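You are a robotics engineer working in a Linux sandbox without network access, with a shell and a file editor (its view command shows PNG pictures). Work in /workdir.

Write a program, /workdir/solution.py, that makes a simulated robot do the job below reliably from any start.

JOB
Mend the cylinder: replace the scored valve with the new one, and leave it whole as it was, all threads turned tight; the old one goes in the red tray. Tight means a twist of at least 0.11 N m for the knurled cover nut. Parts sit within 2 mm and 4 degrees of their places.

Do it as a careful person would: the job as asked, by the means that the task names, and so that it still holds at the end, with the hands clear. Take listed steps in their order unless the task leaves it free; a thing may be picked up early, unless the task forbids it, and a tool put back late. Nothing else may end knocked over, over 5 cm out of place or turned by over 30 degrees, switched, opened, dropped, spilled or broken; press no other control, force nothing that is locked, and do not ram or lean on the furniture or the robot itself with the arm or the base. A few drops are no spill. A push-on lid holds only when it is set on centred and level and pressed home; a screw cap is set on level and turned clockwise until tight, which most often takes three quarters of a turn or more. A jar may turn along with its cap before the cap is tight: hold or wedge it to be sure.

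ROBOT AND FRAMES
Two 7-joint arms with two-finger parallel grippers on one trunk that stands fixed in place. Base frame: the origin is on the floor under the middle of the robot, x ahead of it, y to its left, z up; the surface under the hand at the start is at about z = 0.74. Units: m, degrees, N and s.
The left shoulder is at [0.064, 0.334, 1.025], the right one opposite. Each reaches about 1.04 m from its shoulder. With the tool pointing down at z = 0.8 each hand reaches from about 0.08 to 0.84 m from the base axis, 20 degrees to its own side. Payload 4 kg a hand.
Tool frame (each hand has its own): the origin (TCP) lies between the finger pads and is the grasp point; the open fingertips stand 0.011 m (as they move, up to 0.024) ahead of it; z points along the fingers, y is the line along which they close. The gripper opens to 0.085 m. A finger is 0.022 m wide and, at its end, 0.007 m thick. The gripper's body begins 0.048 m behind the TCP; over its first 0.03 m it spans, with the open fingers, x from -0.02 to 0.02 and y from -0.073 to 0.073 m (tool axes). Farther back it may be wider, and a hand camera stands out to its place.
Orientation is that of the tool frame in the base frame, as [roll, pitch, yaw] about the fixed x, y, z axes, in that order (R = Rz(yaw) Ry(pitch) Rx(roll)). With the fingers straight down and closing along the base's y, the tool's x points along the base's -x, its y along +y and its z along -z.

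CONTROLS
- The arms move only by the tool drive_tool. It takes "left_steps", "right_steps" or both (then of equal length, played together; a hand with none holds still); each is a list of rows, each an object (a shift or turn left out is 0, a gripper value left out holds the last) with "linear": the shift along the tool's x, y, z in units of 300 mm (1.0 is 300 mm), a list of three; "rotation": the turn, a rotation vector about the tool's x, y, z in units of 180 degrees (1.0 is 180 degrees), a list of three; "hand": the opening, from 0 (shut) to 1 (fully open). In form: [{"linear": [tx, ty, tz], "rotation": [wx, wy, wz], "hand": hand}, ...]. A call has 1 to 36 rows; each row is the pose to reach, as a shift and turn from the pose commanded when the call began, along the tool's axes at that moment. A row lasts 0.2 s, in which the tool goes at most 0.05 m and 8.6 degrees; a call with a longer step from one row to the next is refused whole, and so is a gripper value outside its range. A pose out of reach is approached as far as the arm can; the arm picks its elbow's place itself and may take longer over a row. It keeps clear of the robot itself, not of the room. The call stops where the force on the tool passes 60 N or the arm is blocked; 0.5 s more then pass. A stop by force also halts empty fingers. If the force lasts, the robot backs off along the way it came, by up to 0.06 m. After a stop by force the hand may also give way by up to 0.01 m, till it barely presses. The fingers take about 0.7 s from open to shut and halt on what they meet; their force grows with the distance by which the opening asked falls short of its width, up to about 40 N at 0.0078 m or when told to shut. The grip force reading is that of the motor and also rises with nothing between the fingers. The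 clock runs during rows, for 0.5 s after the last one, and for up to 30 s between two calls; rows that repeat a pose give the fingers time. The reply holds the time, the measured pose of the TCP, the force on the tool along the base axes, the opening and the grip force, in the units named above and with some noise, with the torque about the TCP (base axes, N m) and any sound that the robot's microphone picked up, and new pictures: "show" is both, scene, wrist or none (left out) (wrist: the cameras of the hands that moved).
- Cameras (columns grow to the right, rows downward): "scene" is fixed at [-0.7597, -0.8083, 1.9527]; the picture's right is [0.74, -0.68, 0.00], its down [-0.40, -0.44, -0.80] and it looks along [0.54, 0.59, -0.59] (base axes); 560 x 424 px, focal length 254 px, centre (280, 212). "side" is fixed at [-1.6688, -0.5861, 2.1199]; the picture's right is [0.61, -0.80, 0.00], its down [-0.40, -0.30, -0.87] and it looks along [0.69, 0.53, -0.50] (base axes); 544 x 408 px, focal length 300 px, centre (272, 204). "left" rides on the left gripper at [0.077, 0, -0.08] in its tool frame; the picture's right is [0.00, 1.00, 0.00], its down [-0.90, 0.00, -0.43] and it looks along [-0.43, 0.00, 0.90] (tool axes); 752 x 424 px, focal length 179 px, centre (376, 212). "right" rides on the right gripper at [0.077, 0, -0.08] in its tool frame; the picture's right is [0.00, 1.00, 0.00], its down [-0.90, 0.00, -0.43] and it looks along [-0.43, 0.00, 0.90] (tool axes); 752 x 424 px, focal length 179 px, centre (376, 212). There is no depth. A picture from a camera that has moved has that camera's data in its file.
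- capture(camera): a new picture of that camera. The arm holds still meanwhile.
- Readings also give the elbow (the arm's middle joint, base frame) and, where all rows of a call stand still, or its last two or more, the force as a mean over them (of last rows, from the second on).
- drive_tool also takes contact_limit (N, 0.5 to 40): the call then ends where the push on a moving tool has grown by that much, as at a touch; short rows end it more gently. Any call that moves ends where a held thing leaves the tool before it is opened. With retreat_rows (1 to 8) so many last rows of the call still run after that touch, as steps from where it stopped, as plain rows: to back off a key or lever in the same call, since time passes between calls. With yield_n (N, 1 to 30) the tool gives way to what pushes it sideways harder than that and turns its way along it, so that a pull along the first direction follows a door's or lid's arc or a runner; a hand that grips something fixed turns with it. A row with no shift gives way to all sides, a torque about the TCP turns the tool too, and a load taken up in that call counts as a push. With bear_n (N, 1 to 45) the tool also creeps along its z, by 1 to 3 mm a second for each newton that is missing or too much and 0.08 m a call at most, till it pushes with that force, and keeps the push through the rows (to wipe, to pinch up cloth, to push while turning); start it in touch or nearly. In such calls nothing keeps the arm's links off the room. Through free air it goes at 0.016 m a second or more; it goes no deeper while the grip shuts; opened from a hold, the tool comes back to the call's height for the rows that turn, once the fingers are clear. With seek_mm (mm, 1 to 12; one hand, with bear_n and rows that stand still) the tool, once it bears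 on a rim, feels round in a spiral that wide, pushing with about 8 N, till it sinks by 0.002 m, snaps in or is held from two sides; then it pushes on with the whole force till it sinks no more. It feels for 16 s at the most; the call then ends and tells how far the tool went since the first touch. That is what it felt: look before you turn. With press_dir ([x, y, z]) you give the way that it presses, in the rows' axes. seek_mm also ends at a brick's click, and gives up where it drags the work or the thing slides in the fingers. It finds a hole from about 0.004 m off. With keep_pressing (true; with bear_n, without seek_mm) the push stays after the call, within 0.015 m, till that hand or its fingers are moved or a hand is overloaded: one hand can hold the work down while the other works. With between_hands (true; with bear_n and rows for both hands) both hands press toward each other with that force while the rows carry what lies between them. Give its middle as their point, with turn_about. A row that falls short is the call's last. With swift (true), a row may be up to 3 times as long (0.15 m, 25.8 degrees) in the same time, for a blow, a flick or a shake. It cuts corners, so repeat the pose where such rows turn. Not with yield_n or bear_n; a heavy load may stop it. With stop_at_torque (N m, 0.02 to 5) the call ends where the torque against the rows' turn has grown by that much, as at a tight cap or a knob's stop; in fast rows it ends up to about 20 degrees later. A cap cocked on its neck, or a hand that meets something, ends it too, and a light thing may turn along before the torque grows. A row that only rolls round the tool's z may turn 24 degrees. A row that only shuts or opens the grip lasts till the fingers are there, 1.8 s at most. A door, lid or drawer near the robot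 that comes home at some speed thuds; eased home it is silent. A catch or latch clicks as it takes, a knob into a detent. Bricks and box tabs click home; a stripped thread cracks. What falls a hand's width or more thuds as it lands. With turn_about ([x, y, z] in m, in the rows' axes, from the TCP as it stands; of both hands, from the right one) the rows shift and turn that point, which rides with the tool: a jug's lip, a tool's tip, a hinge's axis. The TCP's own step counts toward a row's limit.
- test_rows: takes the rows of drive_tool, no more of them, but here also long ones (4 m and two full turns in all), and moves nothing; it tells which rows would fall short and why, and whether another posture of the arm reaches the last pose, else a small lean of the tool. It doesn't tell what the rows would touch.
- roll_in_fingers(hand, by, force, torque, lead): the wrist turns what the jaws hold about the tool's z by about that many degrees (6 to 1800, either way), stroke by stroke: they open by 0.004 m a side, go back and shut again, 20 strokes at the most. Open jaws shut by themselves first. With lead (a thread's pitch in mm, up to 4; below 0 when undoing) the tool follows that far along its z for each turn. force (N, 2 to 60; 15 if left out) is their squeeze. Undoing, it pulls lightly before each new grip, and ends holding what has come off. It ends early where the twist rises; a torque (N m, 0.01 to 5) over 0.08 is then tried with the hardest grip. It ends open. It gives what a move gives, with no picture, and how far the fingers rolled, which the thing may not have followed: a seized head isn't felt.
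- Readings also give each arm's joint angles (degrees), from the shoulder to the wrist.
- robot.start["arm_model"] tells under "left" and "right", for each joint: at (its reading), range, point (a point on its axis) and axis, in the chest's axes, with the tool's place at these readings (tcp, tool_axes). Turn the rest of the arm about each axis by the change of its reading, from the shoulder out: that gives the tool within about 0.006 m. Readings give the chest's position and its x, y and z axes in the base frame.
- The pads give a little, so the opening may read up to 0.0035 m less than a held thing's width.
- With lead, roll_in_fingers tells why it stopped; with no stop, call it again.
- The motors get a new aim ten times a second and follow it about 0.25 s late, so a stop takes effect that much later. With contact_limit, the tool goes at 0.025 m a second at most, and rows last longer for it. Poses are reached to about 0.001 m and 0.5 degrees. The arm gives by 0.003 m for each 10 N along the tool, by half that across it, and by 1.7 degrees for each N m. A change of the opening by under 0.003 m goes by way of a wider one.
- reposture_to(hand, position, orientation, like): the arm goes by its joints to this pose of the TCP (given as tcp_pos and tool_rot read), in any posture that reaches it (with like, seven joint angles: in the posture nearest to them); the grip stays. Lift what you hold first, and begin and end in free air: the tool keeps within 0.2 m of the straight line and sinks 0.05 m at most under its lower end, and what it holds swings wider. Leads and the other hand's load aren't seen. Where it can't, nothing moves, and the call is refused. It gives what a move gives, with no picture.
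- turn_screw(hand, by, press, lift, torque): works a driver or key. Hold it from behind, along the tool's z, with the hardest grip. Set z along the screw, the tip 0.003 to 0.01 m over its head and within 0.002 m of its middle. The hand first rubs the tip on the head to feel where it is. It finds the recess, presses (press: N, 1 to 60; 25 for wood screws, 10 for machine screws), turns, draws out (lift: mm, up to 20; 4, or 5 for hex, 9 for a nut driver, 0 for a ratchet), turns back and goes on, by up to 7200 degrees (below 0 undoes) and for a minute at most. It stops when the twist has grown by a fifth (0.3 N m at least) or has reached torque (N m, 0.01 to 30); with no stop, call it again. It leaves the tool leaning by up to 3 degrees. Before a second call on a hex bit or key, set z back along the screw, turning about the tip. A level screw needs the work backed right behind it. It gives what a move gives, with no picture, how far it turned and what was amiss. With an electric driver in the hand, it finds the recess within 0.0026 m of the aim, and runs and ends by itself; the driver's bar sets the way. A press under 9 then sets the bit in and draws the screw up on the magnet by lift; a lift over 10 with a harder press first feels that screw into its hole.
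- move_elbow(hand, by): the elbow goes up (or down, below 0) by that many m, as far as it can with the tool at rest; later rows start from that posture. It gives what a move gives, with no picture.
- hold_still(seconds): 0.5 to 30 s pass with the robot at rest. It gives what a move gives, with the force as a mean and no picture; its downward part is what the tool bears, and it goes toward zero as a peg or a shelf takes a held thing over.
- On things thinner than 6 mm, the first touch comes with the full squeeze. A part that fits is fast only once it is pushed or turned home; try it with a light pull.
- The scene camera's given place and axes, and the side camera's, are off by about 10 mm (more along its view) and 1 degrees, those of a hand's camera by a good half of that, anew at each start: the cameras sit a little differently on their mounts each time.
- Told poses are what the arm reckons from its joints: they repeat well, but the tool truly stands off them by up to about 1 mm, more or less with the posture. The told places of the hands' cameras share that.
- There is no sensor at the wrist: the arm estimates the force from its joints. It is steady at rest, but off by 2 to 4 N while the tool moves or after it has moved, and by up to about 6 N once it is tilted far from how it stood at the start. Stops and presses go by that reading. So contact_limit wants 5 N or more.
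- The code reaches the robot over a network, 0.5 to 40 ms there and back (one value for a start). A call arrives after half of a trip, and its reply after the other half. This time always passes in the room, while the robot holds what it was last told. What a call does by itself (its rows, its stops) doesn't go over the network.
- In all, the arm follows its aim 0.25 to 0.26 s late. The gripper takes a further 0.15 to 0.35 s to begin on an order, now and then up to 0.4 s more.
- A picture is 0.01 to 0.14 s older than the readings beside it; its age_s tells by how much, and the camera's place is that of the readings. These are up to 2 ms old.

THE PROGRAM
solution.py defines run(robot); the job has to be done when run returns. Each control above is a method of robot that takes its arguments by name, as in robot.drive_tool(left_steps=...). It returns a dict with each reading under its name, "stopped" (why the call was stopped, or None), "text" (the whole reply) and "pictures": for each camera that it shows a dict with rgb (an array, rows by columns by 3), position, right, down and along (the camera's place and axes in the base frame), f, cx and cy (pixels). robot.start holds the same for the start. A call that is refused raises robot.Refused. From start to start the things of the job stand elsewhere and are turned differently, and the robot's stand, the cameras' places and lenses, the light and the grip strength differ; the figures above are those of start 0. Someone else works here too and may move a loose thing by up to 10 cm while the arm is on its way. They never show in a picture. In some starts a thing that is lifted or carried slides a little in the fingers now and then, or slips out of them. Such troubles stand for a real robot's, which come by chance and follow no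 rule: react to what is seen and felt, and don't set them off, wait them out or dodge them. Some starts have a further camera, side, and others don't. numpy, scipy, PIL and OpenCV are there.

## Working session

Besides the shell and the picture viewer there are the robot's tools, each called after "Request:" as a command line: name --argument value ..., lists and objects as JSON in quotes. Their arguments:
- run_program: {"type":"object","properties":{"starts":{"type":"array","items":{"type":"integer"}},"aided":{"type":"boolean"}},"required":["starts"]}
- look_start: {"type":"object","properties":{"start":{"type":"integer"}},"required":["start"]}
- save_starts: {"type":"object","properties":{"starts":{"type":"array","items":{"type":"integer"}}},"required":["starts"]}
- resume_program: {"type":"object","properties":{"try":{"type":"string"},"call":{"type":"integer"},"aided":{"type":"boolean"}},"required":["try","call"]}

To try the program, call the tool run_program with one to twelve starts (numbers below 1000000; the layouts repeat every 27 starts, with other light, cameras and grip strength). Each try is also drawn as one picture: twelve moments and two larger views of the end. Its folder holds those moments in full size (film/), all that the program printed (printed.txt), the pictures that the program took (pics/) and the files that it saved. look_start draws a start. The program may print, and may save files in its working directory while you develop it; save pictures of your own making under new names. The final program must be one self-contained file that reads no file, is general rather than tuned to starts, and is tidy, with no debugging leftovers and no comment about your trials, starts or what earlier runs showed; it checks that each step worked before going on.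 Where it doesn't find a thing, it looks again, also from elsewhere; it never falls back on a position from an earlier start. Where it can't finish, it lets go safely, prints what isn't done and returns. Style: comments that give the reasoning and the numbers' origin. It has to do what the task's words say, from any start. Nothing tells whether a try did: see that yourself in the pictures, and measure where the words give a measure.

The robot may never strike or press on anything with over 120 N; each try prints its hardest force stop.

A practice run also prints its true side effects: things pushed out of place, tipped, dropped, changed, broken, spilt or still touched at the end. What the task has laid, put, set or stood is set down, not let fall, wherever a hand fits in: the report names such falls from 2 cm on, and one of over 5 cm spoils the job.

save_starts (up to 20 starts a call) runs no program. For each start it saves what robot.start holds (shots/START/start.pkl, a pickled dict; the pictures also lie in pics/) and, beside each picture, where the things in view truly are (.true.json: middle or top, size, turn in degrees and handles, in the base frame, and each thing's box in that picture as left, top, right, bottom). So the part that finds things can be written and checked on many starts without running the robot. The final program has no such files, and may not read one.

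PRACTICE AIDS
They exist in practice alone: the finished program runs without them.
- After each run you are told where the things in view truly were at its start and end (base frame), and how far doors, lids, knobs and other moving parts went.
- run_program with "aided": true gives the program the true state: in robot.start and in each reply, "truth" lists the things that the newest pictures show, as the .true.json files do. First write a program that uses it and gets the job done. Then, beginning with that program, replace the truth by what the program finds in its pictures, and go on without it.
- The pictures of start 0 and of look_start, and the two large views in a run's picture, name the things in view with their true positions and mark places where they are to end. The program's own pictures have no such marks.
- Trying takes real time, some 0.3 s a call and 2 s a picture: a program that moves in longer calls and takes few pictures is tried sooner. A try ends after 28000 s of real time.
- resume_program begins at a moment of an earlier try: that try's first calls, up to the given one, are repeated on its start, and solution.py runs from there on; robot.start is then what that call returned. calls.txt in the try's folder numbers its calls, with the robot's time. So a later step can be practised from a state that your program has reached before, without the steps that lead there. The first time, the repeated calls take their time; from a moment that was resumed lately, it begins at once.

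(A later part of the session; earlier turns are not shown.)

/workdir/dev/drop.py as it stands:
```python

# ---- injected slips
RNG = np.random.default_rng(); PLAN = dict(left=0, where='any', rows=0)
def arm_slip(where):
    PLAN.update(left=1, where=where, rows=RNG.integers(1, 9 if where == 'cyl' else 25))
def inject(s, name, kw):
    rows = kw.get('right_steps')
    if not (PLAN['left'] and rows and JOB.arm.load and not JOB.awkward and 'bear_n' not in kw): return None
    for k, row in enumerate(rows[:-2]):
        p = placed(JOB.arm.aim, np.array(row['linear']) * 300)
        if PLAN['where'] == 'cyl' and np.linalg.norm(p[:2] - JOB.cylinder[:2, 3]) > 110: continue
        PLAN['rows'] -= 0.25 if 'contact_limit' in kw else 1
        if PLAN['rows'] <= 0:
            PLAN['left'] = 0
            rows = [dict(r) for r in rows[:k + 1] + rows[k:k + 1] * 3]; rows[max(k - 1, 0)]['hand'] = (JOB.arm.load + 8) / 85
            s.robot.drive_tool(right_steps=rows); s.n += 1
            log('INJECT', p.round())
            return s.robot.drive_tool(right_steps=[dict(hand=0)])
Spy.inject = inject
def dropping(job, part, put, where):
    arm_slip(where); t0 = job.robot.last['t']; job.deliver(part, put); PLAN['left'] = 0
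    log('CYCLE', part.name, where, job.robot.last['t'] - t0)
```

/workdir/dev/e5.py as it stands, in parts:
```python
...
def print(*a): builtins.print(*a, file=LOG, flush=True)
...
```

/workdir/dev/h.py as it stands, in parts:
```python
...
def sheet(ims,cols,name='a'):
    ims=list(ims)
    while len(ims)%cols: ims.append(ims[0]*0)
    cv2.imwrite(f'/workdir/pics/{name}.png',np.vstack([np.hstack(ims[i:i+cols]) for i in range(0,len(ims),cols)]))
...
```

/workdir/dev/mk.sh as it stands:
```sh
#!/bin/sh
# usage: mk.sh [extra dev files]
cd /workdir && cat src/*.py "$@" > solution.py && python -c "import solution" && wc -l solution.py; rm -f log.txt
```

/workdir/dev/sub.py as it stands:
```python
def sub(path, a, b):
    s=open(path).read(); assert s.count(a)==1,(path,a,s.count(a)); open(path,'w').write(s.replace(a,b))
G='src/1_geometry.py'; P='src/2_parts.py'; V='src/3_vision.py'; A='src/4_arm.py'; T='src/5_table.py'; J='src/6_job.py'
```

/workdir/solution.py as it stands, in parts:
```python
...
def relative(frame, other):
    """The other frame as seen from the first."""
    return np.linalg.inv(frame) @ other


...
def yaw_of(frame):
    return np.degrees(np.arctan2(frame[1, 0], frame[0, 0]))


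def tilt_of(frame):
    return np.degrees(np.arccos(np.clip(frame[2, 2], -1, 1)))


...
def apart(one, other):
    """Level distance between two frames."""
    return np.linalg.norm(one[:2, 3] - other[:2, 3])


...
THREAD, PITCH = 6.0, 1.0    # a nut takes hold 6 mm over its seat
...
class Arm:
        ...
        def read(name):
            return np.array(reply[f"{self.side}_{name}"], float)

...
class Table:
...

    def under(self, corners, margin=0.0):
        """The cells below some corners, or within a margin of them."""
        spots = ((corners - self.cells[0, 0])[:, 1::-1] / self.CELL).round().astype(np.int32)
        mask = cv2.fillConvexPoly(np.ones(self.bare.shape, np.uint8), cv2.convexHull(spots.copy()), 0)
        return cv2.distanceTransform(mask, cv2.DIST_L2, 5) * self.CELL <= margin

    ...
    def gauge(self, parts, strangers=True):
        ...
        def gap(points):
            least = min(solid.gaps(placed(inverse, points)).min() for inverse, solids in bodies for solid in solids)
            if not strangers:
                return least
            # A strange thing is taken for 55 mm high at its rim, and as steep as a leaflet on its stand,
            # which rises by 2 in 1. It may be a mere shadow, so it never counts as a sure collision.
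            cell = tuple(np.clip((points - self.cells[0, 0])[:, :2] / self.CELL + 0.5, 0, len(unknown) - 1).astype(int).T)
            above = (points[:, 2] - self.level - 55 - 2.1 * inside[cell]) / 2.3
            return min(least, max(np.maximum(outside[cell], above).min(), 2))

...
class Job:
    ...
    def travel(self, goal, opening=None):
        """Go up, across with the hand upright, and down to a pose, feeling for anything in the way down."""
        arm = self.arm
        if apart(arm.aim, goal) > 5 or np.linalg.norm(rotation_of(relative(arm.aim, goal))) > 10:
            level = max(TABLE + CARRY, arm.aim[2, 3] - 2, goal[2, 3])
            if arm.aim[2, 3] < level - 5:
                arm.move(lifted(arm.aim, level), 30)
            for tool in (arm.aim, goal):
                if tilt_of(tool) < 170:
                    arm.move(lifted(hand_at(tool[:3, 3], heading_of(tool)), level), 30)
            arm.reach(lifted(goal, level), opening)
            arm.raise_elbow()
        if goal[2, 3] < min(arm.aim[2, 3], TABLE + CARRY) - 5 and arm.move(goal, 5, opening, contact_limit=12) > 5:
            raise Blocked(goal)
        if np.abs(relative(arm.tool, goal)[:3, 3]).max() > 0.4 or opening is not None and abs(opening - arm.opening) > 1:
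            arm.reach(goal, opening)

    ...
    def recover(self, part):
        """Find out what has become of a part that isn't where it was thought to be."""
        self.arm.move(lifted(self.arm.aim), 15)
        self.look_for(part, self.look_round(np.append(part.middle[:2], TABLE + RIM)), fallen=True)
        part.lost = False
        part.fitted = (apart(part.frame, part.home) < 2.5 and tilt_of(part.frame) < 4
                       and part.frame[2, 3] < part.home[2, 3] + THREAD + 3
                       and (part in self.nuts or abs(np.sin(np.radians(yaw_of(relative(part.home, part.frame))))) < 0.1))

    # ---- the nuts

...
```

Request:
run_program --starts '[100,101,102,103,104,105,106,107,110,113,116,118]'

```text
start 100: the program ran to its end; ended at 2355 s after 422 calls; force stops 0; side effects: none; picture: runs/018_start100/film.png
truly, at the start (base frame, m): new valve middle [0.634, -0.336, 0.75], turned 98.0 degrees; steam chest cover middle [0.6, -0.47, 0.847], turned -90.0 degrees; knurled cover nut middle [0.567, -0.428, 0.846], turned -90.0 degrees; knurled cover nut middle [0.634, -0.428, 0.846], turned -90.0 degrees; knurled cover nut middle [0.567, -0.511, 0.846], turned -90.0 degrees; knurled cover nut middle [0.634, -0.511, 0.846], turned -90.0 degrees; worn tray top [0.496, -0.577, 0.744], turned -44.0 degrees; red tray middle [0.496, -0.577, 0.751], turned -44.0 degrees; ashpan middle [0.581, -0.104, 0.766], turned -90.0 degrees
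truly, at the end (base frame, m): new valve middle [0.6, -0.475, 0.822], turned -90.0 degrees; steam chest cover middle [0.601, -0.47, 0.847], turned -90.0 degrees; knurled cover nut middle [0.567, -0.428, 0.846], turned -93.0 degrees; knurled cover nut middle [0.634, -0.428, 0.846], turned 131.0 degrees; knurled cover nut middle [0.567, -0.511, 0.846], turned -104.0 degrees; knurled cover nut middle [0.634, -0.511, 0.846], turned -82.0 degrees; scored valve middle [0.497, -0.579, 0.754], turned -75.0 degrees; worn tray top [0.496, -0.577, 0.744], turned -44.0 degrees; red tray middle [0.496, -0.577, 0.751], turned -44.0 degrees; firebar middle [0.524, 0.3, 0.761], turned -90.0 degrees; firebar middle [0.546, 0.3, 0.761], turned -90.0 degrees; firebar middle [0.568, 0.3, 0.761], turned -90.0 degrees; firebar middle [0.59, 0.3, 0.761], turned -90.0 degrees; firebar middle [0.612, 0.3, 0.761], turned -90.0 degrees; firebar rest middle [0.601, 0.3, 0.752], turned -90.0 degrees; steam chest leaflet middle [0.845, -0.48, 0.873], turned -89.0 degrees
Done: the new valve is fitted, the four nuts are tight, and the scored valve is in the red tray.

start 101: the program ran to its end; ended at 2263 s after 394 calls; force stops 0; side effects: none; picture: runs/018_start101/film.png
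truly, at the start (base frame, m): new valve middle [0.606, -0.353, 0.75], turned 63.0 degrees; steam chest cover middle [0.55, -0.47, 0.847], turned -90.0 degrees; knurled cover nut middle [0.516, -0.428, 0.846], turned -90.0 degrees; knurled cover nut middle [0.583, -0.429, 0.846], turned -90.0 degrees; knurled cover nut middle [0.517, -0.511, 0.846], turned -90.0 degrees; knurled cover nut middle [0.584, -0.512, 0.846], turned -90.0 degrees; worn tray top [0.545, -0.645, 0.744], turned -90.0 degrees; red tray middle [0.545, -0.645, 0.751], turned -90.0 degrees; steam chest leaflet middle [0.795, -0.454, 0.873], turned -100.0 degrees; ashpan middle [0.531, -0.104, 0.766], turned -90.0 degrees
truly, at the end (base frame, m): new valve middle [0.551, -0.475, 0.822], turned -90.0 degrees; steam chest cover middle [0.55, -0.47, 0.847], turned -90.0 degrees; knurled cover nut middle [0.516, -0.429, 0.846], turned -108.0 degrees; knurled cover nut middle [0.583, -0.429, 0.846], turned -133.0 degrees; knurled cover nut middle [0.516, -0.512, 0.846], turned -65.0 degrees; knurled cover nut middle [0.584, -0.512, 0.846], turned -93.0 degrees; scored valve middle [0.546, -0.647, 0.754], turned -75.0 degrees; worn tray top [0.545, -0.645, 0.744], turned -90.0 degrees; red tray middle [0.545, -0.645, 0.751], turned -90.0 degrees; firebar middle [0.474, 0.3, 0.761], turned -90.0 degrees; firebar middle [0.496, 0.3, 0.761], turned -90.0 degrees; firebar middle [0.518, 0.3, 0.761], turned -90.0 degrees; firebar middle [0.54, 0.3, 0.761], turned -90.0 degrees; firebar middle [0.562, 0.3, 0.761], turned -90.0 degrees; steam chest leaflet middle [0.795, -0.454, 0.873], turned -100.0 degrees; firebar rest middle [0.551, 0.3, 0.752], turned -90.0 degrees
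Done: the new valve is fitted, the four nuts are tight, and the scored valve is in the red tray.

start 102: the program ran to its end; ended at 2276 s after 394 calls; force stops 0; side effects: none; picture: runs/018_start102/film.png
truly, at the start (base frame, m): new valve middle [0.434, -0.305, 0.75], turned 18.0 degrees; steam chest cover middle [0.55, -0.47, 0.847], turned -90.0 degrees; knurled cover nut middle [0.516, -0.428, 0.846], turned -90.0 degrees; knurled cover nut middle [0.583, -0.429, 0.846], turned -90.0 degrees; knurled cover nut middle [0.517, -0.511, 0.846], turned -90.0 degrees; knurled cover nut middle [0.584, -0.512, 0.846], turned -90.0 degrees; worn tray top [0.415, -0.508, 0.744], turned -91.0 degrees; red tray middle [0.415, -0.508, 0.751], turned -91.0 degrees; ashpan middle [0.531, -0.104, 0.766], turned -90.0 degrees; steam chest leaflet middle [0.763, -0.604, 0.873], turned -85.0 degrees
truly, at the end (base frame, m): new valve middle [0.55, -0.475, 0.822], turned -90.0 degrees; steam chest cover middle [0.551, -0.47, 0.847], turned -90.0 degrees; knurled cover nut middle [0.516, -0.428, 0.846], turned -91.0 degrees; knurled cover nut middle [0.583, -0.428, 0.846], turned -18.0 degrees; knurled cover nut middle [0.516, -0.511, 0.846], turned 149.0 degrees; knurled cover nut middle [0.584, -0.512, 0.846], turned -65.0 degrees; scored valve middle [0.415, -0.51, 0.754], turned -106.0 degrees; worn tray top [0.415, -0.508, 0.744], turned -91.0 degrees; red tray middle [0.415, -0.508, 0.751], turned -91.0 degrees; firebar middle [0.474, 0.3, 0.761], turned -90.0 degrees; firebar middle [0.496, 0.3, 0.761], turned -90.0 degrees; firebar middle [0.518, 0.3, 0.761], turned -90.0 degrees; firebar middle [0.54, 0.3, 0.761], turned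 -90.0 degrees; firebar middle [0.562, 0.3, 0.761], turned -90.0 degrees; firebar rest middle [0.551, 0.3, 0.752], turned -90.0 degrees; steam chest leaflet middle [0.763, -0.604, 0.873], turned -85.0 degrees
Done: the new valve is fitted, the four nuts are tight, and the scored valve is in the red tray.

start 103: the program ran to its end; ended at 2255 s after 388 calls; force stops 0; side effects: none; picture: runs/018_start103/film.png
truly, at the start (base frame, m): new valve middle [0.559, -0.348, 0.75], turned -119.0 degrees; steam chest cover middle [0.55, -0.47, 0.847], turned -90.0 degrees; knurled cover nut middle [0.517, -0.428, 0.846], turned -90.0 degrees; knurled cover nut middle [0.584, -0.428, 0.846], turned -90.0 degrees; knurled cover nut middle [0.517, -0.511, 0.846], turned -90.0 degrees; knurled cover nut middle [0.584, -0.511, 0.846], turned -90.0 degrees; worn tray top [0.556, -0.613, 0.744], turned -81.0 degrees; ashpan middle [0.531, -0.104, 0.766], turned -90.0 degrees; steel fire arch middle [0.666, 0.078, 0.763], turned 0.0 degrees; copper fire ring middle [0.683, -0.1, 0.752], turned -90.0 degrees; damper middle [0.661, 0.172, 0.754], turned -90.0 degrees; red tray middle [0.556, -0.613, 0.751], turned -81.0 degrees; grate leaflet middle [0.885, 0.1, 0.873], turned -90.0 degrees; firebar middle [0.54, 0.3, 0.761], turned -90.0 degrees; firebar middle [0.562, 0.3, 0.761], turned -90.0 degrees; firebar middle [0.518, 0.3, 0.761], turned -90.0 degrees
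truly, at the end (base frame, m): new valve middle [0.55, -0.475, 0.822], turned -90.0 degrees; steam chest cover middle [0.551, -0.47, 0.847], turned -90.0 degrees; knurled cover nut middle [0.517, -0.428, 0.846], turned -108.0 degrees; knurled cover nut middle [0.584, -0.428, 0.846], turned -125.0 degrees; knurled cover nut middle [0.517, -0.511, 0.846], turned -58.0 degrees; knurled cover nut middle [0.584, -0.511, 0.846], turned -84.0 degrees; scored valve middle [0.557, -0.616, 0.754], turned -75.0 degrees; worn tray top [0.556, -0.613, 0.744], turned -81.0 degrees; red tray middle [0.556, -0.613, 0.751], turned -81.0 degrees; firebar middle [0.474, 0.3, 0.761], turned -90.0 degrees; firebar middle [0.496, 0.3, 0.761], turned -90.0 degrees; firebar middle [0.518, 0.3, 0.761], turned -90.0 degrees; firebar middle [0.54, 0.3, 0.761], turned -90.0 degrees; firebar middle [0.562, 0.3, 0.761], turned -90.0 degrees; firebar rest middle [0.551, 0.3, 0.752], turned -90.0 degrees; steam chest leaflet middle [0.839, -0.421, 0.873], turned -82.0 degrees
Done: the new valve is fitted, the four nuts are tight, and the scored valve is in the red tray.

start 104: the program ran to its end; ended at 2293 s after 402 calls; force stops 0; side effects: none; picture: runs/018_start104/film.png
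truly, at the start (base frame, m): new valve middle [0.417, -0.543, 0.75], turned 82.0 degrees; steam chest cover middle [0.55, -0.47, 0.847], turned -90.0 degrees; knurled cover nut middle [0.517, -0.428, 0.846], turned -90.0 degrees; knurled cover nut middle [0.584, -0.428, 0.846], turned -90.0 degrees; knurled cover nut middle [0.517, -0.511, 0.846], turned -90.0 degrees; knurled cover nut middle [0.584, -0.511, 0.846], turned -90.0 degrees; worn tray top [0.545, -0.645, 0.744], turned -90.0 degrees; ashpan middle [0.531, -0.104, 0.766], turned -90.0 degrees
truly, at the end (base frame, m): new valve middle [0.55, -0.475, 0.822], turned -90.0 degrees; steam chest cover middle [0.551, -0.47, 0.847], turned -90.0 degrees; knurled cover nut middle [0.517, -0.428, 0.846], turned -83.0 degrees; knurled cover nut middle [0.584, -0.428, 0.846], turned -122.0 degrees; knurled cover nut middle [0.517, -0.511, 0.846], turned -101.0 degrees; knurled cover nut middle [0.584, -0.511, 0.846], turned -110.0 degrees; scored valve middle [0.547, -0.65, 0.754], turned -75.0 degrees; worn tray top [0.545, -0.645, 0.744], turned -90.0 degrees; red tray middle [0.545, -0.645, 0.751], turned -90.0 degrees; steam chest leaflet middle [0.777, -0.528, 0.873], turned -73.0 degrees; firebar middle [0.474, 0.3, 0.761], turned -90.0 degrees; firebar middle [0.496, 0.3, 0.761], turned -90.0 degrees; firebar middle [0.518, 0.3, 0.761], turned -90.0 degrees; firebar middle [0.54, 0.3, 0.761], turned -90.0 degrees; firebar middle [0.562, 0.3, 0.761], turned -90.0 degrees; firebar rest middle [0.551, 0.3, 0.752], turned -90.0 degrees
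Done: the new valve is fitted, the four nuts are tight, and the scored valve is in the red tray.

start 105: the program ran to its end; ended at 3118 s after 739 calls; force stops 0; side effects: none; picture: runs/018_start105/film.png
truly, at the start (base frame, m): new valve middle [0.691, -0.603, 0.75], turned -19.0 degrees; steam chest cover middle [0.65, -0.47, 0.847], turned -90.0 degrees; knurled cover nut middle [0.616, -0.428, 0.846], turned -90.0 degrees; knurled cover nut middle [0.683, -0.429, 0.846], turned -90.0 degrees; knurled cover nut middle [0.617, -0.511, 0.846], turned -90.0 degrees; knurled cover nut middle [0.684, -0.512, 0.846], turned -90.0 degrees; worn tray top [0.606, -0.315, 0.744], turned -58.0 degrees; ashpan middle [0.631, -0.104, 0.766], turned -90.0 degrees
truly, at the end (base frame, m): steam chest cover middle [0.65, -0.47, 0.847], turned -90.0 degrees; knurled cover nut middle [0.616, -0.428, 0.846], turned -121.0 degrees; knurled cover nut middle [0.683, -0.428, 0.846], turned -148.0 degrees; knurled cover nut middle [0.616, -0.512, 0.846], turned -113.0 degrees; knurled cover nut middle [0.684, -0.512, 0.846], turned -133.0 degrees; scored valve middle [0.606, -0.317, 0.754], turned -90.0 degrees; worn tray top [0.606, -0.315, 0.744], turned -58.0 degrees; red tray middle [0.606, -0.315, 0.751], turned -58.0 degrees; ashpan middle [0.631, -0.104, 0.766], turned -90.0 degrees; firebar middle [0.574, 0.3, 0.761], turned -90.0 degrees; firebar middle [0.596, 0.3, 0.761], turned -90.0 degrees; steam chest leaflet middle [0.898, -0.49, 0.873], turned -91.0 degrees; firebar middle [0.618, 0.3, 0.761], turned -90.0 degrees; copper fire ring middle [0.783, -0.1, 0.752], turned -90.0 degrees; firebar middle [0.64, 0.3, 0.761],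 turned -90.0 degrees; firebar middle [0.662, 0.3, 0.761], turned -90.0 degrees
Nut 1 has slipped from the fingers.
The new valve has slipped from the fingers.
Nut 4 has slipped from the fingers.
Done: the new valve is fitted, the four nuts are tight, and the scored valve is in the red tray.

start 106: the program ran to its end; ended at 2270 s after 391 calls; force stops 0; side effects: none; picture: runs/018_start106/film.png
truly, at the start (base frame, m): new valve middle [0.433, -0.364, 0.75], turned -46.0 degrees; steam chest cover middle [0.55, -0.47, 0.847], turned -90.0 degrees; knurled cover nut middle [0.517, -0.428, 0.846], turned -90.0 degrees; knurled cover nut middle [0.584, -0.428, 0.846], turned -90.0 degrees; knurled cover nut middle [0.517, -0.511, 0.846], turned -90.0 degrees; knurled cover nut middle [0.584, -0.511, 0.846], turned -90.0 degrees; worn tray top [0.545, -0.645, 0.744], turned -90.0 degrees; red tray middle [0.545, -0.645, 0.751], turned -90.0 degrees; steam chest leaflet middle [0.776, -0.531, 0.873], turned -93.0 degrees; ashpan middle [0.531, -0.104, 0.766], turned -90.0 degrees
truly, at the end (base frame, m): new valve middle [0.55, -0.475, 0.822], turned -90.0 degrees; steam chest cover middle [0.551, -0.47, 0.847], turned -90.0 degrees; knurled cover nut middle [0.517, -0.428, 0.846], turned -99.0 degrees; knurled cover nut middle [0.584, -0.428, 0.846], turned -136.0 degrees; knurled cover nut middle [0.517, -0.511, 0.846], turned -32.0 degrees; knurled cover nut middle [0.584, -0.511, 0.846], turned -90.0 degrees; scored valve middle [0.546, -0.65, 0.754], turned -75.0 degrees; worn tray top [0.545, -0.645, 0.744], turned -90.0 degrees; red tray middle [0.545, -0.645, 0.751], turned -90.0 degrees; steam chest leaflet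 middle [0.776, -0.531, 0.873], turned -93.0 degrees; firebar middle [0.474, 0.3, 0.761], turned -90.0 degrees; firebar middle [0.496, 0.3, 0.761], turned -90.0 degrees; firebar middle [0.518, 0.3, 0.761], turned -90.0 degrees; firebar middle [0.54, 0.3, 0.761], turned -90.0 degrees; firebar middle [0.562, 0.3, 0.761], turned -90.0 degrees; firebar rest middle [0.551, 0.3, 0.752], turned -90.0 degrees
Done: the new valve is fitted, the four nuts are tight, and the scored valve is in the red tray.

start 107: the program ran to its end; ended at 2439 s after 510 calls; force stops 0; side effects: none; picture: runs/018_start107/film.png
truly, at the start (base frame, m): new valve middle [0.657, -0.3, 0.75], turned -77.0 degrees; steam chest cover middle [0.55, -0.47, 0.847], turned -90.0 degrees; knurled cover nut middle [0.517, -0.428, 0.846], turned -90.0 degrees; knurled cover nut middle [0.584, -0.428, 0.846], turned -90.0 degrees; knurled cover nut middle [0.517, -0.511, 0.846], turned -90.0 degrees; knurled cover nut middle [0.584, -0.511, 0.846], turned -90.0 degrees; worn tray top [0.425, -0.512, 0.744], turned 8.0 degrees; red tray middle [0.425, -0.512, 0.751], turned 8.0 degrees; ashpan middle [0.531, -0.104, 0.766], turned -90.0 degrees
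truly, at the end (base frame, m): new valve middle [0.551, -0.476, 0.822], turned -90.0 degrees; steam chest cover middle [0.551, -0.47, 0.847], turned -90.0 degrees; knurled cover nut middle [0.517, -0.428, 0.846], turned -91.0 degrees; knurled cover nut middle [0.584, -0.428, 0.846], turned -21.0 degrees; knurled cover nut middle [0.517, -0.511, 0.846], turned 140.0 degrees; knurled cover nut middle [0.584, -0.511, 0.846], turned -68.0 degrees; scored valve middle [0.425, -0.514, 0.754], turned -105.0 degrees; worn tray top [0.425, -0.512, 0.744], turned 8.0 degrees; red tray middle [0.425, -0.512, 0.751], turned 8.0 degrees; firebar middle [0.474, 0.3, 0.761], turned -90.0 degrees; firebar middle [0.496, 0.3, 0.761], turned -90.0 degrees; firebar middle [0.518, 0.3, 0.761], turned -90.0 degrees; firebar middle [0.54, 0.3, 0.761], turned -90.0 degrees; firebar middle [0.562, 0.3, 0.761], turned -90.0 degrees; firebar rest middle [0.551, 0.3, 0.752], turned -90.0 degrees; steam chest leaflet middle [0.775, -0.597, 0.873], turned -80.0 degrees
Done: the new valve is fitted, the four nuts are tight, and the scored valve is in the red tray.

start 110: the program ran to its end; ended at 2287 s after 401 calls; force stops 0; side effects: none; picture: runs/018_start110/film.png
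truly, at the start (base frame, m): new valve middle [0.5, -0.276, 0.75], turned 70.0 degrees; steam chest cover middle [0.55, -0.47, 0.847], turned -90.0 degrees; knurled cover nut middle [0.516, -0.428, 0.846], turned -90.0 degrees; knurled cover nut middle [0.583, -0.429, 0.846], turned -90.0 degrees; knurled cover nut middle [0.517, -0.511, 0.846], turned -90.0 degrees; knurled cover nut middle [0.584, -0.512, 0.846], turned -90.0 degrees; worn tray top [0.545, -0.645, 0.744], turned -90.0 degrees; red tray middle [0.545, -0.645, 0.751], turned -90.0 degrees; ashpan middle [0.531, -0.104, 0.766], turned -90.0 degrees; steam chest leaflet middle [0.813, -0.508, 0.873], turned -74.0 degrees
truly, at the end (base frame, m): new valve middle [0.551, -0.476, 0.822], turned -90.0 degrees; steam chest cover middle [0.55, -0.47, 0.847], turned -90.0 degrees; knurled cover nut middle [0.516, -0.429, 0.846], turned -113.0 degrees; knurled cover nut middle [0.583, -0.429, 0.846], turned -134.0 degrees; knurled cover nut middle [0.516, -0.512, 0.846], turned -62.0 degrees; knurled cover nut middle [0.584, -0.512, 0.846], turned -91.0 degrees; scored valve middle [0.546, -0.65, 0.754], turned -75.0 degrees; worn tray top [0.545, -0.645, 0.744], turned -90.0 degrees; red tray middle [0.545, -0.645, 0.751], turned -90.0 degrees; firebar middle [0.474, 0.3, 0.761], turned -90.0 degrees; firebar middle [0.496, 0.3, 0.761], turned -90.0 degrees; firebar middle [0.518, 0.3, 0.761], turned -90.0 degrees; steam chest leaflet middle [0.813, -0.508, 0.873], turned -74.0 degrees; firebar middle [0.54, 0.3, 0.761], turned -90.0 degrees; firebar middle [0.562, 0.3, 0.761], turned -90.0 degrees; firebar rest middle [0.551, 0.3, 0.752], turned -90.0 degrees
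Done: the new valve is fitted, the four nuts are tight, and the scored valve is in the red tray.

start 113: the program ran to its end; ended at 2276 s after 398 calls; force stops 0; side effects: none; picture: runs/018_start113/film.png
truly, at the start (base frame, m): new valve middle [0.345, -0.471, 0.75], turned 156.0 degrees; steam chest cover middle [0.55, -0.47, 0.847], turned -90.0 degrees; knurled cover nut middle [0.517, -0.428, 0.846], turned -90.0 degrees; knurled cover nut middle [0.584, -0.428, 0.846], turned -90.0 degrees; knurled cover nut middle [0.517, -0.511, 0.846], turned -90.0 degrees; knurled cover nut middle [0.584, -0.511, 0.846], turned -90.0 degrees; worn tray top [0.545, -0.645, 0.744], turned -90.0 degrees; ashpan middle [0.531, -0.104, 0.766], turned -90.0 degrees; steel fire arch middle [0.666, 0.078, 0.763], turned 0.0 degrees
truly, at the end (base frame, m): new valve middle [0.551, -0.475, 0.822], turned -91.0 degrees; steam chest cover middle [0.551, -0.469, 0.847], turned -90.0 degrees; knurled cover nut middle [0.517, -0.428, 0.846], turned -109.0 degrees; knurled cover nut middle [0.584, -0.428, 0.846], turned -130.0 degrees; knurled cover nut middle [0.517, -0.511, 0.846], turned -65.0 degrees; knurled cover nut middle [0.584, -0.511, 0.846], turned -135.0 degrees; scored valve middle [0.546, -0.646, 0.754], turned -75.0 degrees; worn tray top [0.545, -0.645, 0.744], turned -90.0 degrees; red tray middle [0.545, -0.645, 0.751], turned -90.0 degrees; firebar middle [0.474, 0.3, 0.761], turned -90.0 degrees; steam chest leaflet middle [0.82, -0.596, 0.873], turned -93.0 degrees; firebar middle [0.496, 0.3, 0.761], turned -90.0 degrees; firebar middle [0.518, 0.3, 0.761], turned -90.0 degrees; firebar middle [0.54, 0.3, 0.761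], turned -90.0 degrees; firebar middle [0.562, 0.3, 0.761], turned -90.0 degrees; firebar rest middle [0.551, 0.3, 0.752], turned -90.0 degrees
Done: the new valve is fitted, the four nuts are tight, and the scored valve is in the red tray.

start 116: the program ran to its end; ended at 2322 s after 391 calls; force stops 0; side effects: none; picture: runs/018_start116/film.png
truly, at the start (base frame, m): new valve middle [0.644, -0.336, 0.75], turned -136.0 degrees; steam chest cover middle [0.65, -0.47, 0.847], turned -90.0 degrees; knurled cover nut middle [0.616, -0.428, 0.846], turned -90.0 degrees; knurled cover nut middle [0.683, -0.429, 0.846], turned -90.0 degrees; knurled cover nut middle [0.617, -0.511, 0.846], turned -90.0 degrees; knurled cover nut middle [0.684, -0.512, 0.846], turned -90.0 degrees; worn tray top [0.645, -0.645, 0.744], turned -90.0 degrees; ashpan middle [0.631, -0.104, 0.766], turned -90.0 degrees; red tray middle [0.645, -0.645, 0.751], turned -90.0 degrees; copper fire ring middle [0.783, -0.1, 0.752], turned -90.0 degrees
truly, at the end (base frame, m): new valve middle [0.65, -0.476, 0.822], turned -90.0 degrees; steam chest cover middle [0.651, -0.47, 0.847], turned -90.0 degrees; knurled cover nut middle [0.616, -0.429, 0.846], turned -111.0 degrees; knurled cover nut middle [0.683, -0.429, 0.846], turned -132.0 degrees; knurled cover nut middle [0.617, -0.512, 0.846], turned -61.0 degrees; knurled cover nut middle [0.684, -0.512, 0.846], turned -74.0 degrees; scored valve middle [0.646, -0.65, 0.754], turned -75.0 degrees; worn tray top [0.645, -0.645, 0.744], turned -90.0 degrees; red tray middle [0.645, -0.645, 0.751], turned -90.0 degrees; firebar middle [0.574, 0.3, 0.761], turned -90.0 degrees; firebar middle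 [0.596, 0.3, 0.761], turned -90.0 degrees; steam chest leaflet middle [0.959, -0.504, 0.873], turned -90.0 degrees; firebar middle [0.618, 0.3, 0.761], turned -90.0 degrees; firebar middle [0.64, 0.3, 0.761], turned -90.0 degrees; firebar middle [0.662, 0.3, 0.761], turned -90.0 degrees; firebar rest middle [0.651, 0.3, 0.752], turned -90.0 degrees
Done: the new valve is fitted, the four nuts are tight, and the scored valve is in the red tray.

start 118: the program ran to its end; ended at 2261 s after 382 calls; force stops 0; side effects: none; picture: runs/018_start118/film.png
truly, at the start (base frame, m): new valve middle [0.568, -0.314, 0.75], turned 12.0 degrees; steam chest cover middle [0.55, -0.47, 0.847], turned -90.0 degrees; knurled cover nut middle [0.516, -0.428, 0.846], turned -90.0 degrees; knurled cover nut middle [0.583, -0.429, 0.846], turned -90.0 degrees; knurled cover nut middle [0.517, -0.511, 0.846], turned -90.0 degrees; knurled cover nut middle [0.584, -0.512, 0.846], turned -90.0 degrees; worn tray top [0.545, -0.645, 0.744], turned -90.0 degrees; ashpan middle [0.531, -0.104, 0.766], turned -90.0 degrees; red tray middle [0.545, -0.645, 0.751], turned -90.0 degrees; steel fire arch middle [0.666, 0.078, 0.763], turned 0.0 degrees; copper fire ring middle [0.683, -0.1, 0.752], turned -90.0 degrees
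truly, at the end (base frame, m): new valve middle [0.55, -0.475, 0.822], turned -90.0 degrees; steam chest cover middle [0.55, -0.47, 0.847], turned -90.0 degrees; knurled cover nut middle [0.516, -0.428, 0.846], turned -107.0 degrees; knurled cover nut middle [0.583, -0.429, 0.846], turned -140.0 degrees; knurled cover nut middle [0.516, -0.512, 0.846], turned -71.0 degrees; knurled cover nut middle [0.584, -0.512, 0.846], turned -97.0 degrees; scored valve middle [0.546, -0.648, 0.754], turned -75.0 degrees; worn tray top [0.545, -0.645, 0.744], turned -90.0 degrees; red tray middle [0.545, -0.645, 0.751], turned -90.0 degrees; firebar middle [0.474, 0.3, 0.761], turned -90.0 degrees; firebar middle [0.496, 0.3, 0.761], turned -90.0 degrees; firebar middle [0.518, 0.3, 0.761], turned -90.0 degrees; firebar middle [0.54, 0.3, 0.761], turned -90.0 degrees; firebar middle [0.562, 0.3, 0.761], turned -90.0 degrees; firebar rest middle [0.551, 0.3, 0.752], turned -90.0 degrees; steam chest leaflet middle [0.829, -0.412, 0.873], turned -89.0 degrees
Done: the new valve is fitted, the four nuts are tight, and the scored valve is in the red tray.
```

View /workdir/runs/018_start105/film.png

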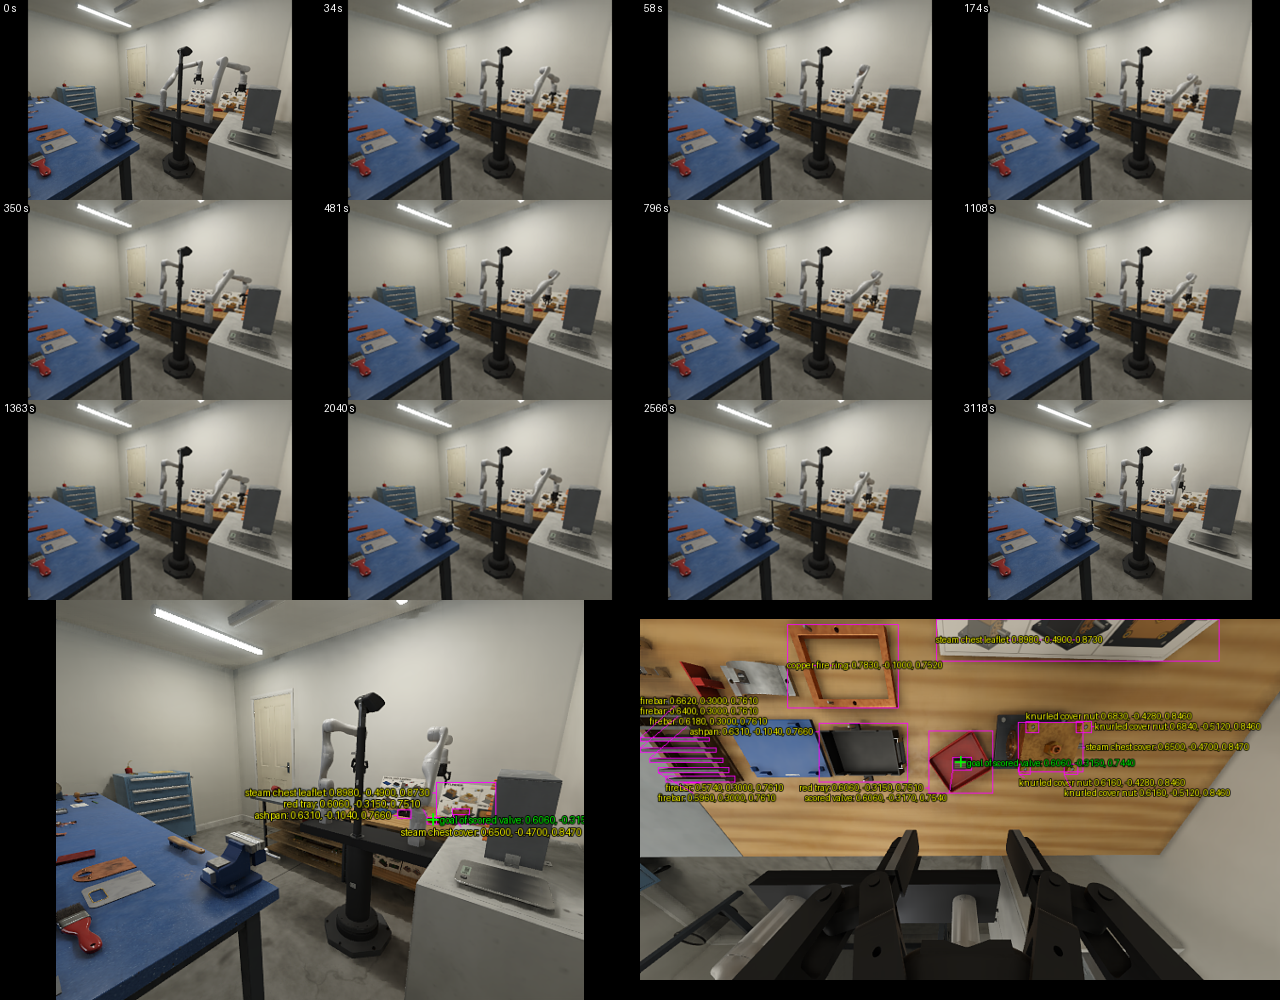

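```bash
cd /workdir; ls runs/018_start105 runs/018_start105/film; ls runs/018_start105/pics | grep png | wc -l; head -5 runs/018_start105/calls.txt; grep -n -i "capture\|roll" runs/018_start105/calls.txt | cut -c1-110 | awk '{printf "%s | ", $0} END{print ""}' | cut -c1-7000
```

```text
runs/018_start105:
calls.txt
film
film.png
pics
printed.txt
solution.py

runs/018_start105/film:
00_0s.png
01_34s.png
02_58s.png
03_174s.png
04_350s.png
05_481s.png
06_796s.png
07_1108s.png
08_1363s.png
09_2040s.png
10_2566s.png
11_3118s.png
100
1 3.0 s drive_tool
2 11.7 s drive_tool
3 12.8 s drive_tool
4 12.8 s capture
5 15.0 s drive_tool
4:4 12.8 s capture | 6:6 15.0 s capture | 11:11 20.5 s capture | 15:15 27.4 s capture | 17:17 29.1 s capture | 21:21 36.6 s capture | 23:23 38.2 s capture | 25:25 41.6 s capture | 34:34 58.2 s capture | 36:36 61.4 s capture | 38:38 64.6 s capture | 41:41 70.1 s capture | 44:44 76.7 s capture | 47:47 81.3 s capture | 55:55 174.0 s roll_in_fingers | 56:56 245.3 s roll_in_fingers | 57:57 313.6 s roll_in_fingers | 61:61 321.8 s capture | 66:66 333.0 s capture | 69:69 337.2 s capture | 72:72 341.5 s capture | 75:75 348.1 s capture | 79:79 357.2 s capture | 83:83 366.4 s capture | 86:86 371.6 s capture | 91:91 382.9 s capture | 98:98 392.6 s capture | 104:104 405.4 s capture | 113:113 480.9 s roll_in_fingers | 114:114 551.4 s roll_in_fingers | 115:115 619.9 s roll_in_fingers | 119:119 626.0 s capture | 127:127 641.3 s capture | 135:135 725.0 s roll_in_fingers | 136:136 795.9 s roll_in_fingers | 137:137 865.1 s roll_in_fingers | 140:140 870.0 s capture | 146:146 883.5 s capture | 154:154 967.4 s roll_in_fingers | 155:155 1039.2 s roll_in_fingers | 156:156 1107.8 s roll_in_fingers | 160:160 1113.9 s capture | 166:166 1127.0 s capture | 178:178 1146.3 s capture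 | 184:184 1159.0 s capture | 197:197 1179.8 s capture | 203:203 1192.6 s capture | 208:208 1199.6 s capture | 212:212 1208.1 s capture | 222:222 1223.8 s capture | 226:226 1229.2 s capture | 229:229 1233.5 s capture | 233:233 1249.5 s capture | 239:239 1260.7 s capture | 244:244 1270.8 s capture | 248:248 1282.3 s capture | 255:255 1294.0 s capture | 265:265 1309.6 s capture | 271:271 1319.5 s capture | 274:274 1323.2 s capture | 279:279 1333.9 s capture | 289:289 1348.5 s capture | 294:294 1356.6 s capture | 297:297 1359.7 s capture | 301:301 1369.0 s capture | 314:314 1391.1 s capture | 317:317 1425.7 s roll_in_fingers | 319:319 1484.7 s roll_in_fingers | 320:320 1542.6 s roll_in_fingers | 321:321 1582.6 s roll_in_fingers | 324:324 1585.5 s capture | 327:327 1588.7 s capture | 331:331 1596.8 s capture | 344:344 1619.2 s capture | 347:347 1654.8 s roll_in_fingers | 349:349 1713.5 s roll_in_fingers | 350:350 1771.1 s roll_in_fingers | 351:351 1811.3 s roll_in_fingers | 354:354 1813.9 s capture | 357:357 1817.2 s capture | 361:361 1825.3 s capture | 371:371 1839.5 s capture | 375:375 1876.3 s roll_in_fingers | 378:378 1937.0 s roll_in_fingers | 379:379 1995.8 s roll_in_fingers | 380:380 2035.8 s roll_in_fingers | 383:383 2038.7 s capture | 386:386 2041.4 s capture | 393:393 2052.6 s capture | 404:404 2067.9 s capture | 408:408 2073.3 s capture | 412:412 2078.7 s capture | 415:415 2085.9 s capture | 419:419 2095.1 s capture | 424:424 2105.4 s capture | 484:484 2198.7 s capture | 487:487 2203.0 s capture | 492:492 2210.1 s capture | 494:494 2215.9 s capture | 500:500 2227.3 s capture | 504:504 2236.5 s capture | 510:510 2243.1 s capture | 517:517 2254.8 s capture | 531:531 2279.4 s capture | 534:534 2314.5 s roll_in_fingers | 536:536 2373.2 s roll_in_fingers | 537:537 2436.0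 s roll_in_fingers | 538:538 2493.8 s roll_in_fingers | 539:539 2556.2 s roll_in_fingers | 542:542 2558.8 s capture | 636:636 2694.4 s capture | 641:641 2700.9 s capture | 647:647 2709.2 s capture | 649:649 2714.9 s capture | 654:654 2725.2 s capture | 660:660 2736.5 s capture | 663:663 2739.8 s capture | 668:668 2748.8 s capture | 680:680 2770.6 s capture | 683:683 2806.1 s roll_in_fingers | 685:685 2864.8 s roll_in_fingers | 686:686 2922.7 s roll_in_fingers | 687:687 2962.9 s roll_in_fingers | 690:690 2965.6 s capture | 695:695 2984.8 s roll_in_fingers | 696:696 2995.9 s roll_in_fingers | 699:699 2998.3 s capture | 705:705 3018.6 s roll_in_fingers | 706:706 3029.7 s roll_in_fingers | 709:709 3032.3 s capture | 717:717 3057.5 s roll_in_fingers | 718:718 3068.9 s roll_in_fingers | 721:721 3071.7 s capture | 726:726 3092.5 s roll_in_fingers | 727:727 3103.9 s roll_in_fingers | 730:730 3106.6 s capture | 735:735 3113.1 s capture | 737:737 3114.5 s capture | 
```

```bash
cd /workdir && ls runs/018_start105/pics | head -8; cat > dev/sheet.py <<'E'
import sys, glob, cv2, numpy as np, os
run=sys.argv[1]; calls=[int(a) for a in sys.argv[2:]]
caps=[int(l.split()[0]) for l in open(f'runs/{run}/calls.txt') if 'capture' in l]
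pics=sorted(p for p in glob.glob(f'runs/{run}/pics/*_right.png'))
print(len(caps),len(pics),pics[:2],pics[-1])
pics=pics[-len(caps):]
out=[]
for c in calls:
    im=cv2.imread(pics[caps.index(c)])[60:340,226:526]
    im=cv2.resize(im,None,fx=1.4,fy=1.4,interpolation=cv2.INTER_CUBIC)
    cv2.putText(im,str(c),(5,18),0,0.6,(255,255,255),2); out.append(im)
while len(out)%4: out.append(0*out[0])
cv2.imwrite('/tmp/sheet.png',np.vstack([np.hstack(out[i:i+4]) for i in range(0,len(out),4)]))
E
python dev/sheet.py 018_start105 212 222 233 244 255 265 271 289
```

```text
000_left.json
000_left.png
000_right.json
000_right.png
000_scene.json
000_scene.png
005_right.json
005_right.png
97 98 ['runs/018_start105/pics/000_right.png', 'runs/018_start105/pics/005_right.png'] runs/018_start105/pics/784_right.png
```

View /tmp/sheet.png

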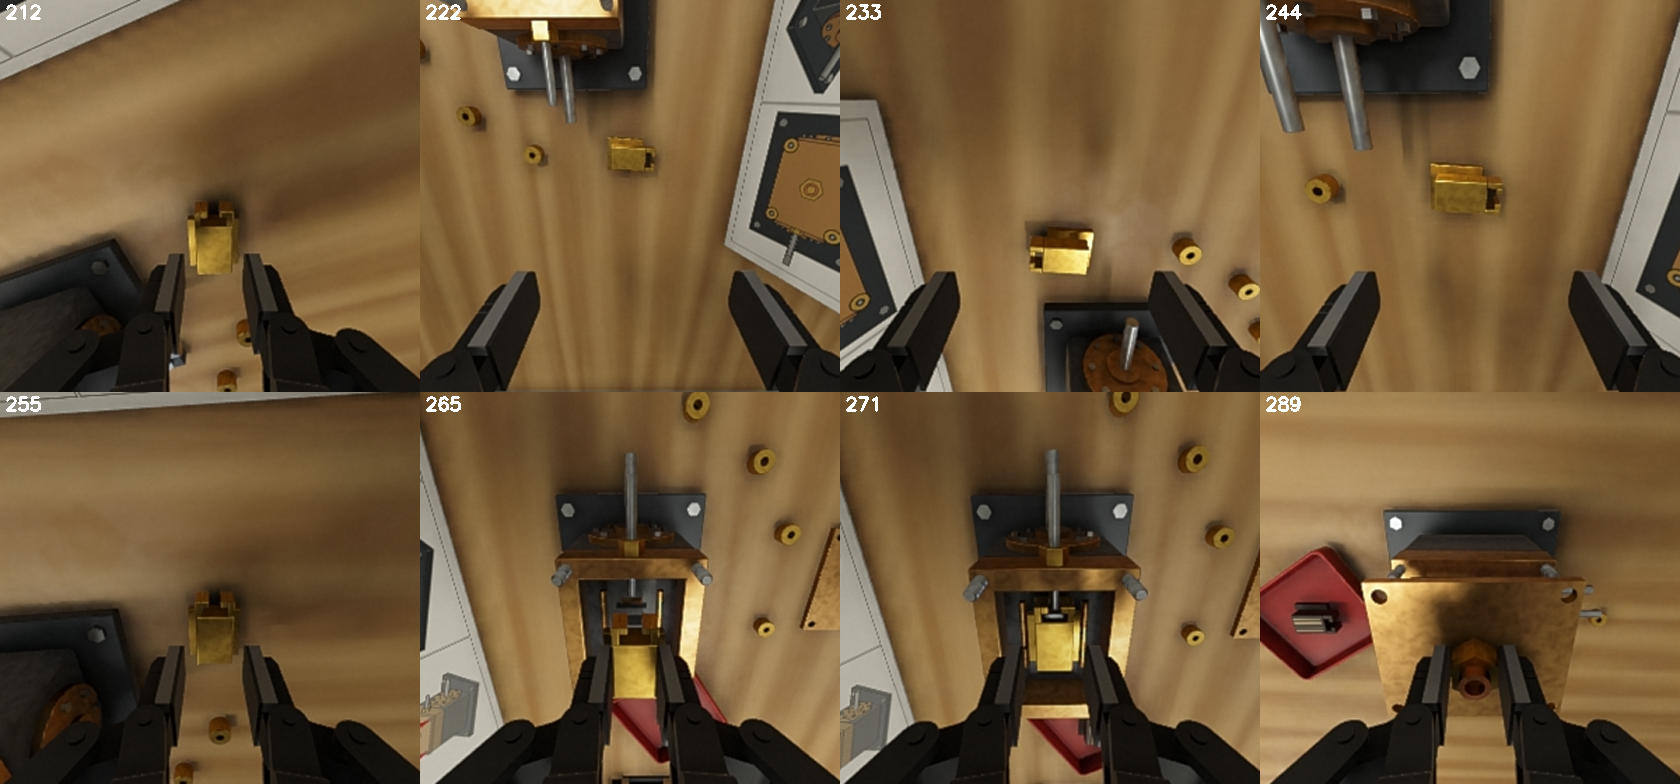

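```bash
cd /workdir && cp solution.py old/solution_018.py && python - <<'E'
exec(open('dev/sub.py').read())
sub(T,'''            cell = tuple(np.clip((points - self.cells[0, 0])[:, :2] / self.CELL + 0.5, 0, len(unknown) - 1).astype(int).T)
''','''            cell = tuple(np.clip(self.index(points), 0, len(unknown) - 1).T)
''')
sub(T,'''    def under(self, corners, margin=0.0):
        """The cells below some corners, or within a margin of them."""
        spots = ((corners - self.cells[0, 0])[:, 1::-1] / self.CELL).round().astype(np.int32)
        mask = cv2.fillConvexPoly(np.ones(self.bare.shape, np.uint8), cv2.convexHull(spots.copy()), 0)
''','''    def index(self, points):
        return ((points - self.cells[0, 0])[:, :2] / self.CELL).round().astype(np.int32)

    def under(self, corners, margin=0.0):
        """The cells below some corners, or within a margin of them."""
        outline = cv2.convexHull(self.index(corners)[:, ::-1].copy())
        mask = cv2.fillConvexPoly(np.ones(self.bare.shape, np.uint8), outline, 0)
''')
sub(J,'''        if np.abs(relative(arm.tool, goal)[:3, 3]).max() > 0.4 or opening is not None and abs(opening - arm.opening) > 1:
''','''        miss = np.abs(relative(arm.tool, goal)[:3, 3]).max()
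        if miss > 0.4 or opening is not None and abs(opening - arm.opening) > 1:
''')
sub(J,'''        part.lost = False
        part.fitted = (apart(part.frame, part.home) < 2.5 and tilt_of(part.frame) < 4
                       and part.frame[2, 3] < part.home[2, 3] + THREAD + 3
                       and (part in self.nuts or abs(np.sin(np.radians(yaw_of(relative(part.home, part.frame))))) < 0.1))
''','''        part.lost = False
        # It may have dropped straight back into its place, or on to the mouth of its thread.
        off = relative(part.home, part.frame)
        square = part in self.nuts or abs(off[1, 0]) < 0.1
        part.fitted = square and apart(part.frame, part.home) < 2.5 and tilt_of(off) < 4 and off[2, 3] < THREAD + 3
''')
E
cat > dev/unused.py <<'E'
import ast,re,collections
src=open('solution.py').read(); t=ast.parse(src)
defs=set()
for n in ast.walk(t):
    if isinstance(n,(ast.FunctionDef,ast.ClassDef)): defs.add(n.name)
    if isinstance(n,ast.Name) and isinstance(n.ctx,ast.Store): defs.add(n.id)
    if isinstance(n,ast.Attribute) and isinstance(n.ctx,ast.Store): defs.add(n.attr)
    if isinstance(n,ast.arg): defs.add(n.arg)
used={n.id for n in ast.walk(t) if isinstance(n,ast.Name) and isinstance(n.ctx,ast.Load)}|{n.attr for n in ast.walk(t) if isinstance(n,ast.Attribute) and isinstance(n.ctx,ast.Load)}
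print('unused',defs-used)
for f in ast.walk(t):
    if isinstance(f,ast.FunctionDef):
        st={n.id for n in ast.walk(f) if isinstance(n,ast.Name) and isinstance(n.ctx,ast.Store)}|{a.arg for a in f.args.args}
        ld={n.id for n in ast.walk(f) if isinstance(n,ast.Name) and isinstance(n.ctx,ast.Load)}
        if st-ld-{'_','self'}: print(f.name, st-ld-{'_','self'})
print('long',[i+1 for i,l in enumerate(src.split('\n')) if len(l)>120])
E
dev/mk.sh; python dev/unused.py; grep -n "self.robot" solution.py
cat > dev/s_chest.py <<'E'
def steps(job):
    def loop():
        dropping(job, job.cover, job.park, 'cyl')
        dropping(job, job.old, job.put_in_tray, 'cyl')
        dropping(job, job.new, job.seat, 'cyl')
        while job.robot.last['t'] < 1900:
            dropping(job, job.new, job.park, 'cyl')
            dropping(job, job.new, job.seat, 'cyl')
        dropping(job, job.cover, job.seat, 'cyl')
    return [('survey', job.survey), *((nut.name, job.deliver, nut, job.park) for nut in job.nuts), ('loop', loop)]
Job.steps = steps
E
dev/mk.sh dev/spy.py dev/drop.py dev/s_chest.py; cat dev/ev.py
```

```text
1293 solution.py
unused {'run', '_'}
dark {'saturation', 'hue'}
long []
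434:        self.robot, self.side = robot, side
467:        self.note(self.robot.drive_tool(**{f"{self.side}_steps": rows}, **options), aims[-1])
516:        reply = self.robot.roll_in_fingers(hand=self.side, by=by, lead=PITCH if by > 0 else -PITCH, **options)
523:            self.note(self.robot.move_elbow(hand=self.side, by=0.3))
529:        return self.view_from(self.robot.capture(camera=self.side))
773:        self.robot = robot
846:            views = self.overview(middle, [spot]) if spot else [self.arm.view_from(self.robot.start)]
1400 solution.py
import sys,re,glob
for f in sorted(glob.glob(f'/workdir/runs/{sys.argv[1]}*/log.txt')):
    print('\n==',f.split('/')[-2],end=': '); T=''
    for i,l in enumerate(open(f)):
        l=l.strip()
        if ' T ' in l: T=l.split(' T ')[1].replace('.0','').replace(', ',','); 
        t=T[:3]+T[T.find('['):].replace(' ','/')
        if l.startswith(('INJECT','CYCLE','ONSTUD')): print(f'\n{i+1}',l[:40],t,end='; ')
        elif l.startswith(('> recover','> roll_over','> screw_on','> seat','> put_in')): print(i+1,l.split()[1],t if 'recover' in l else T.split()[-1],end='; ')
        elif l.startswith(('< lower_on = False','< check_seat = False','< turn_tight = False')): print(i+1,'NOT',l.split()[1],t,end='; ')
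        elif '60 N' in l or 'blocked' in l or 'passed' in l: print(i+1,'FORCE',end='; ')
```

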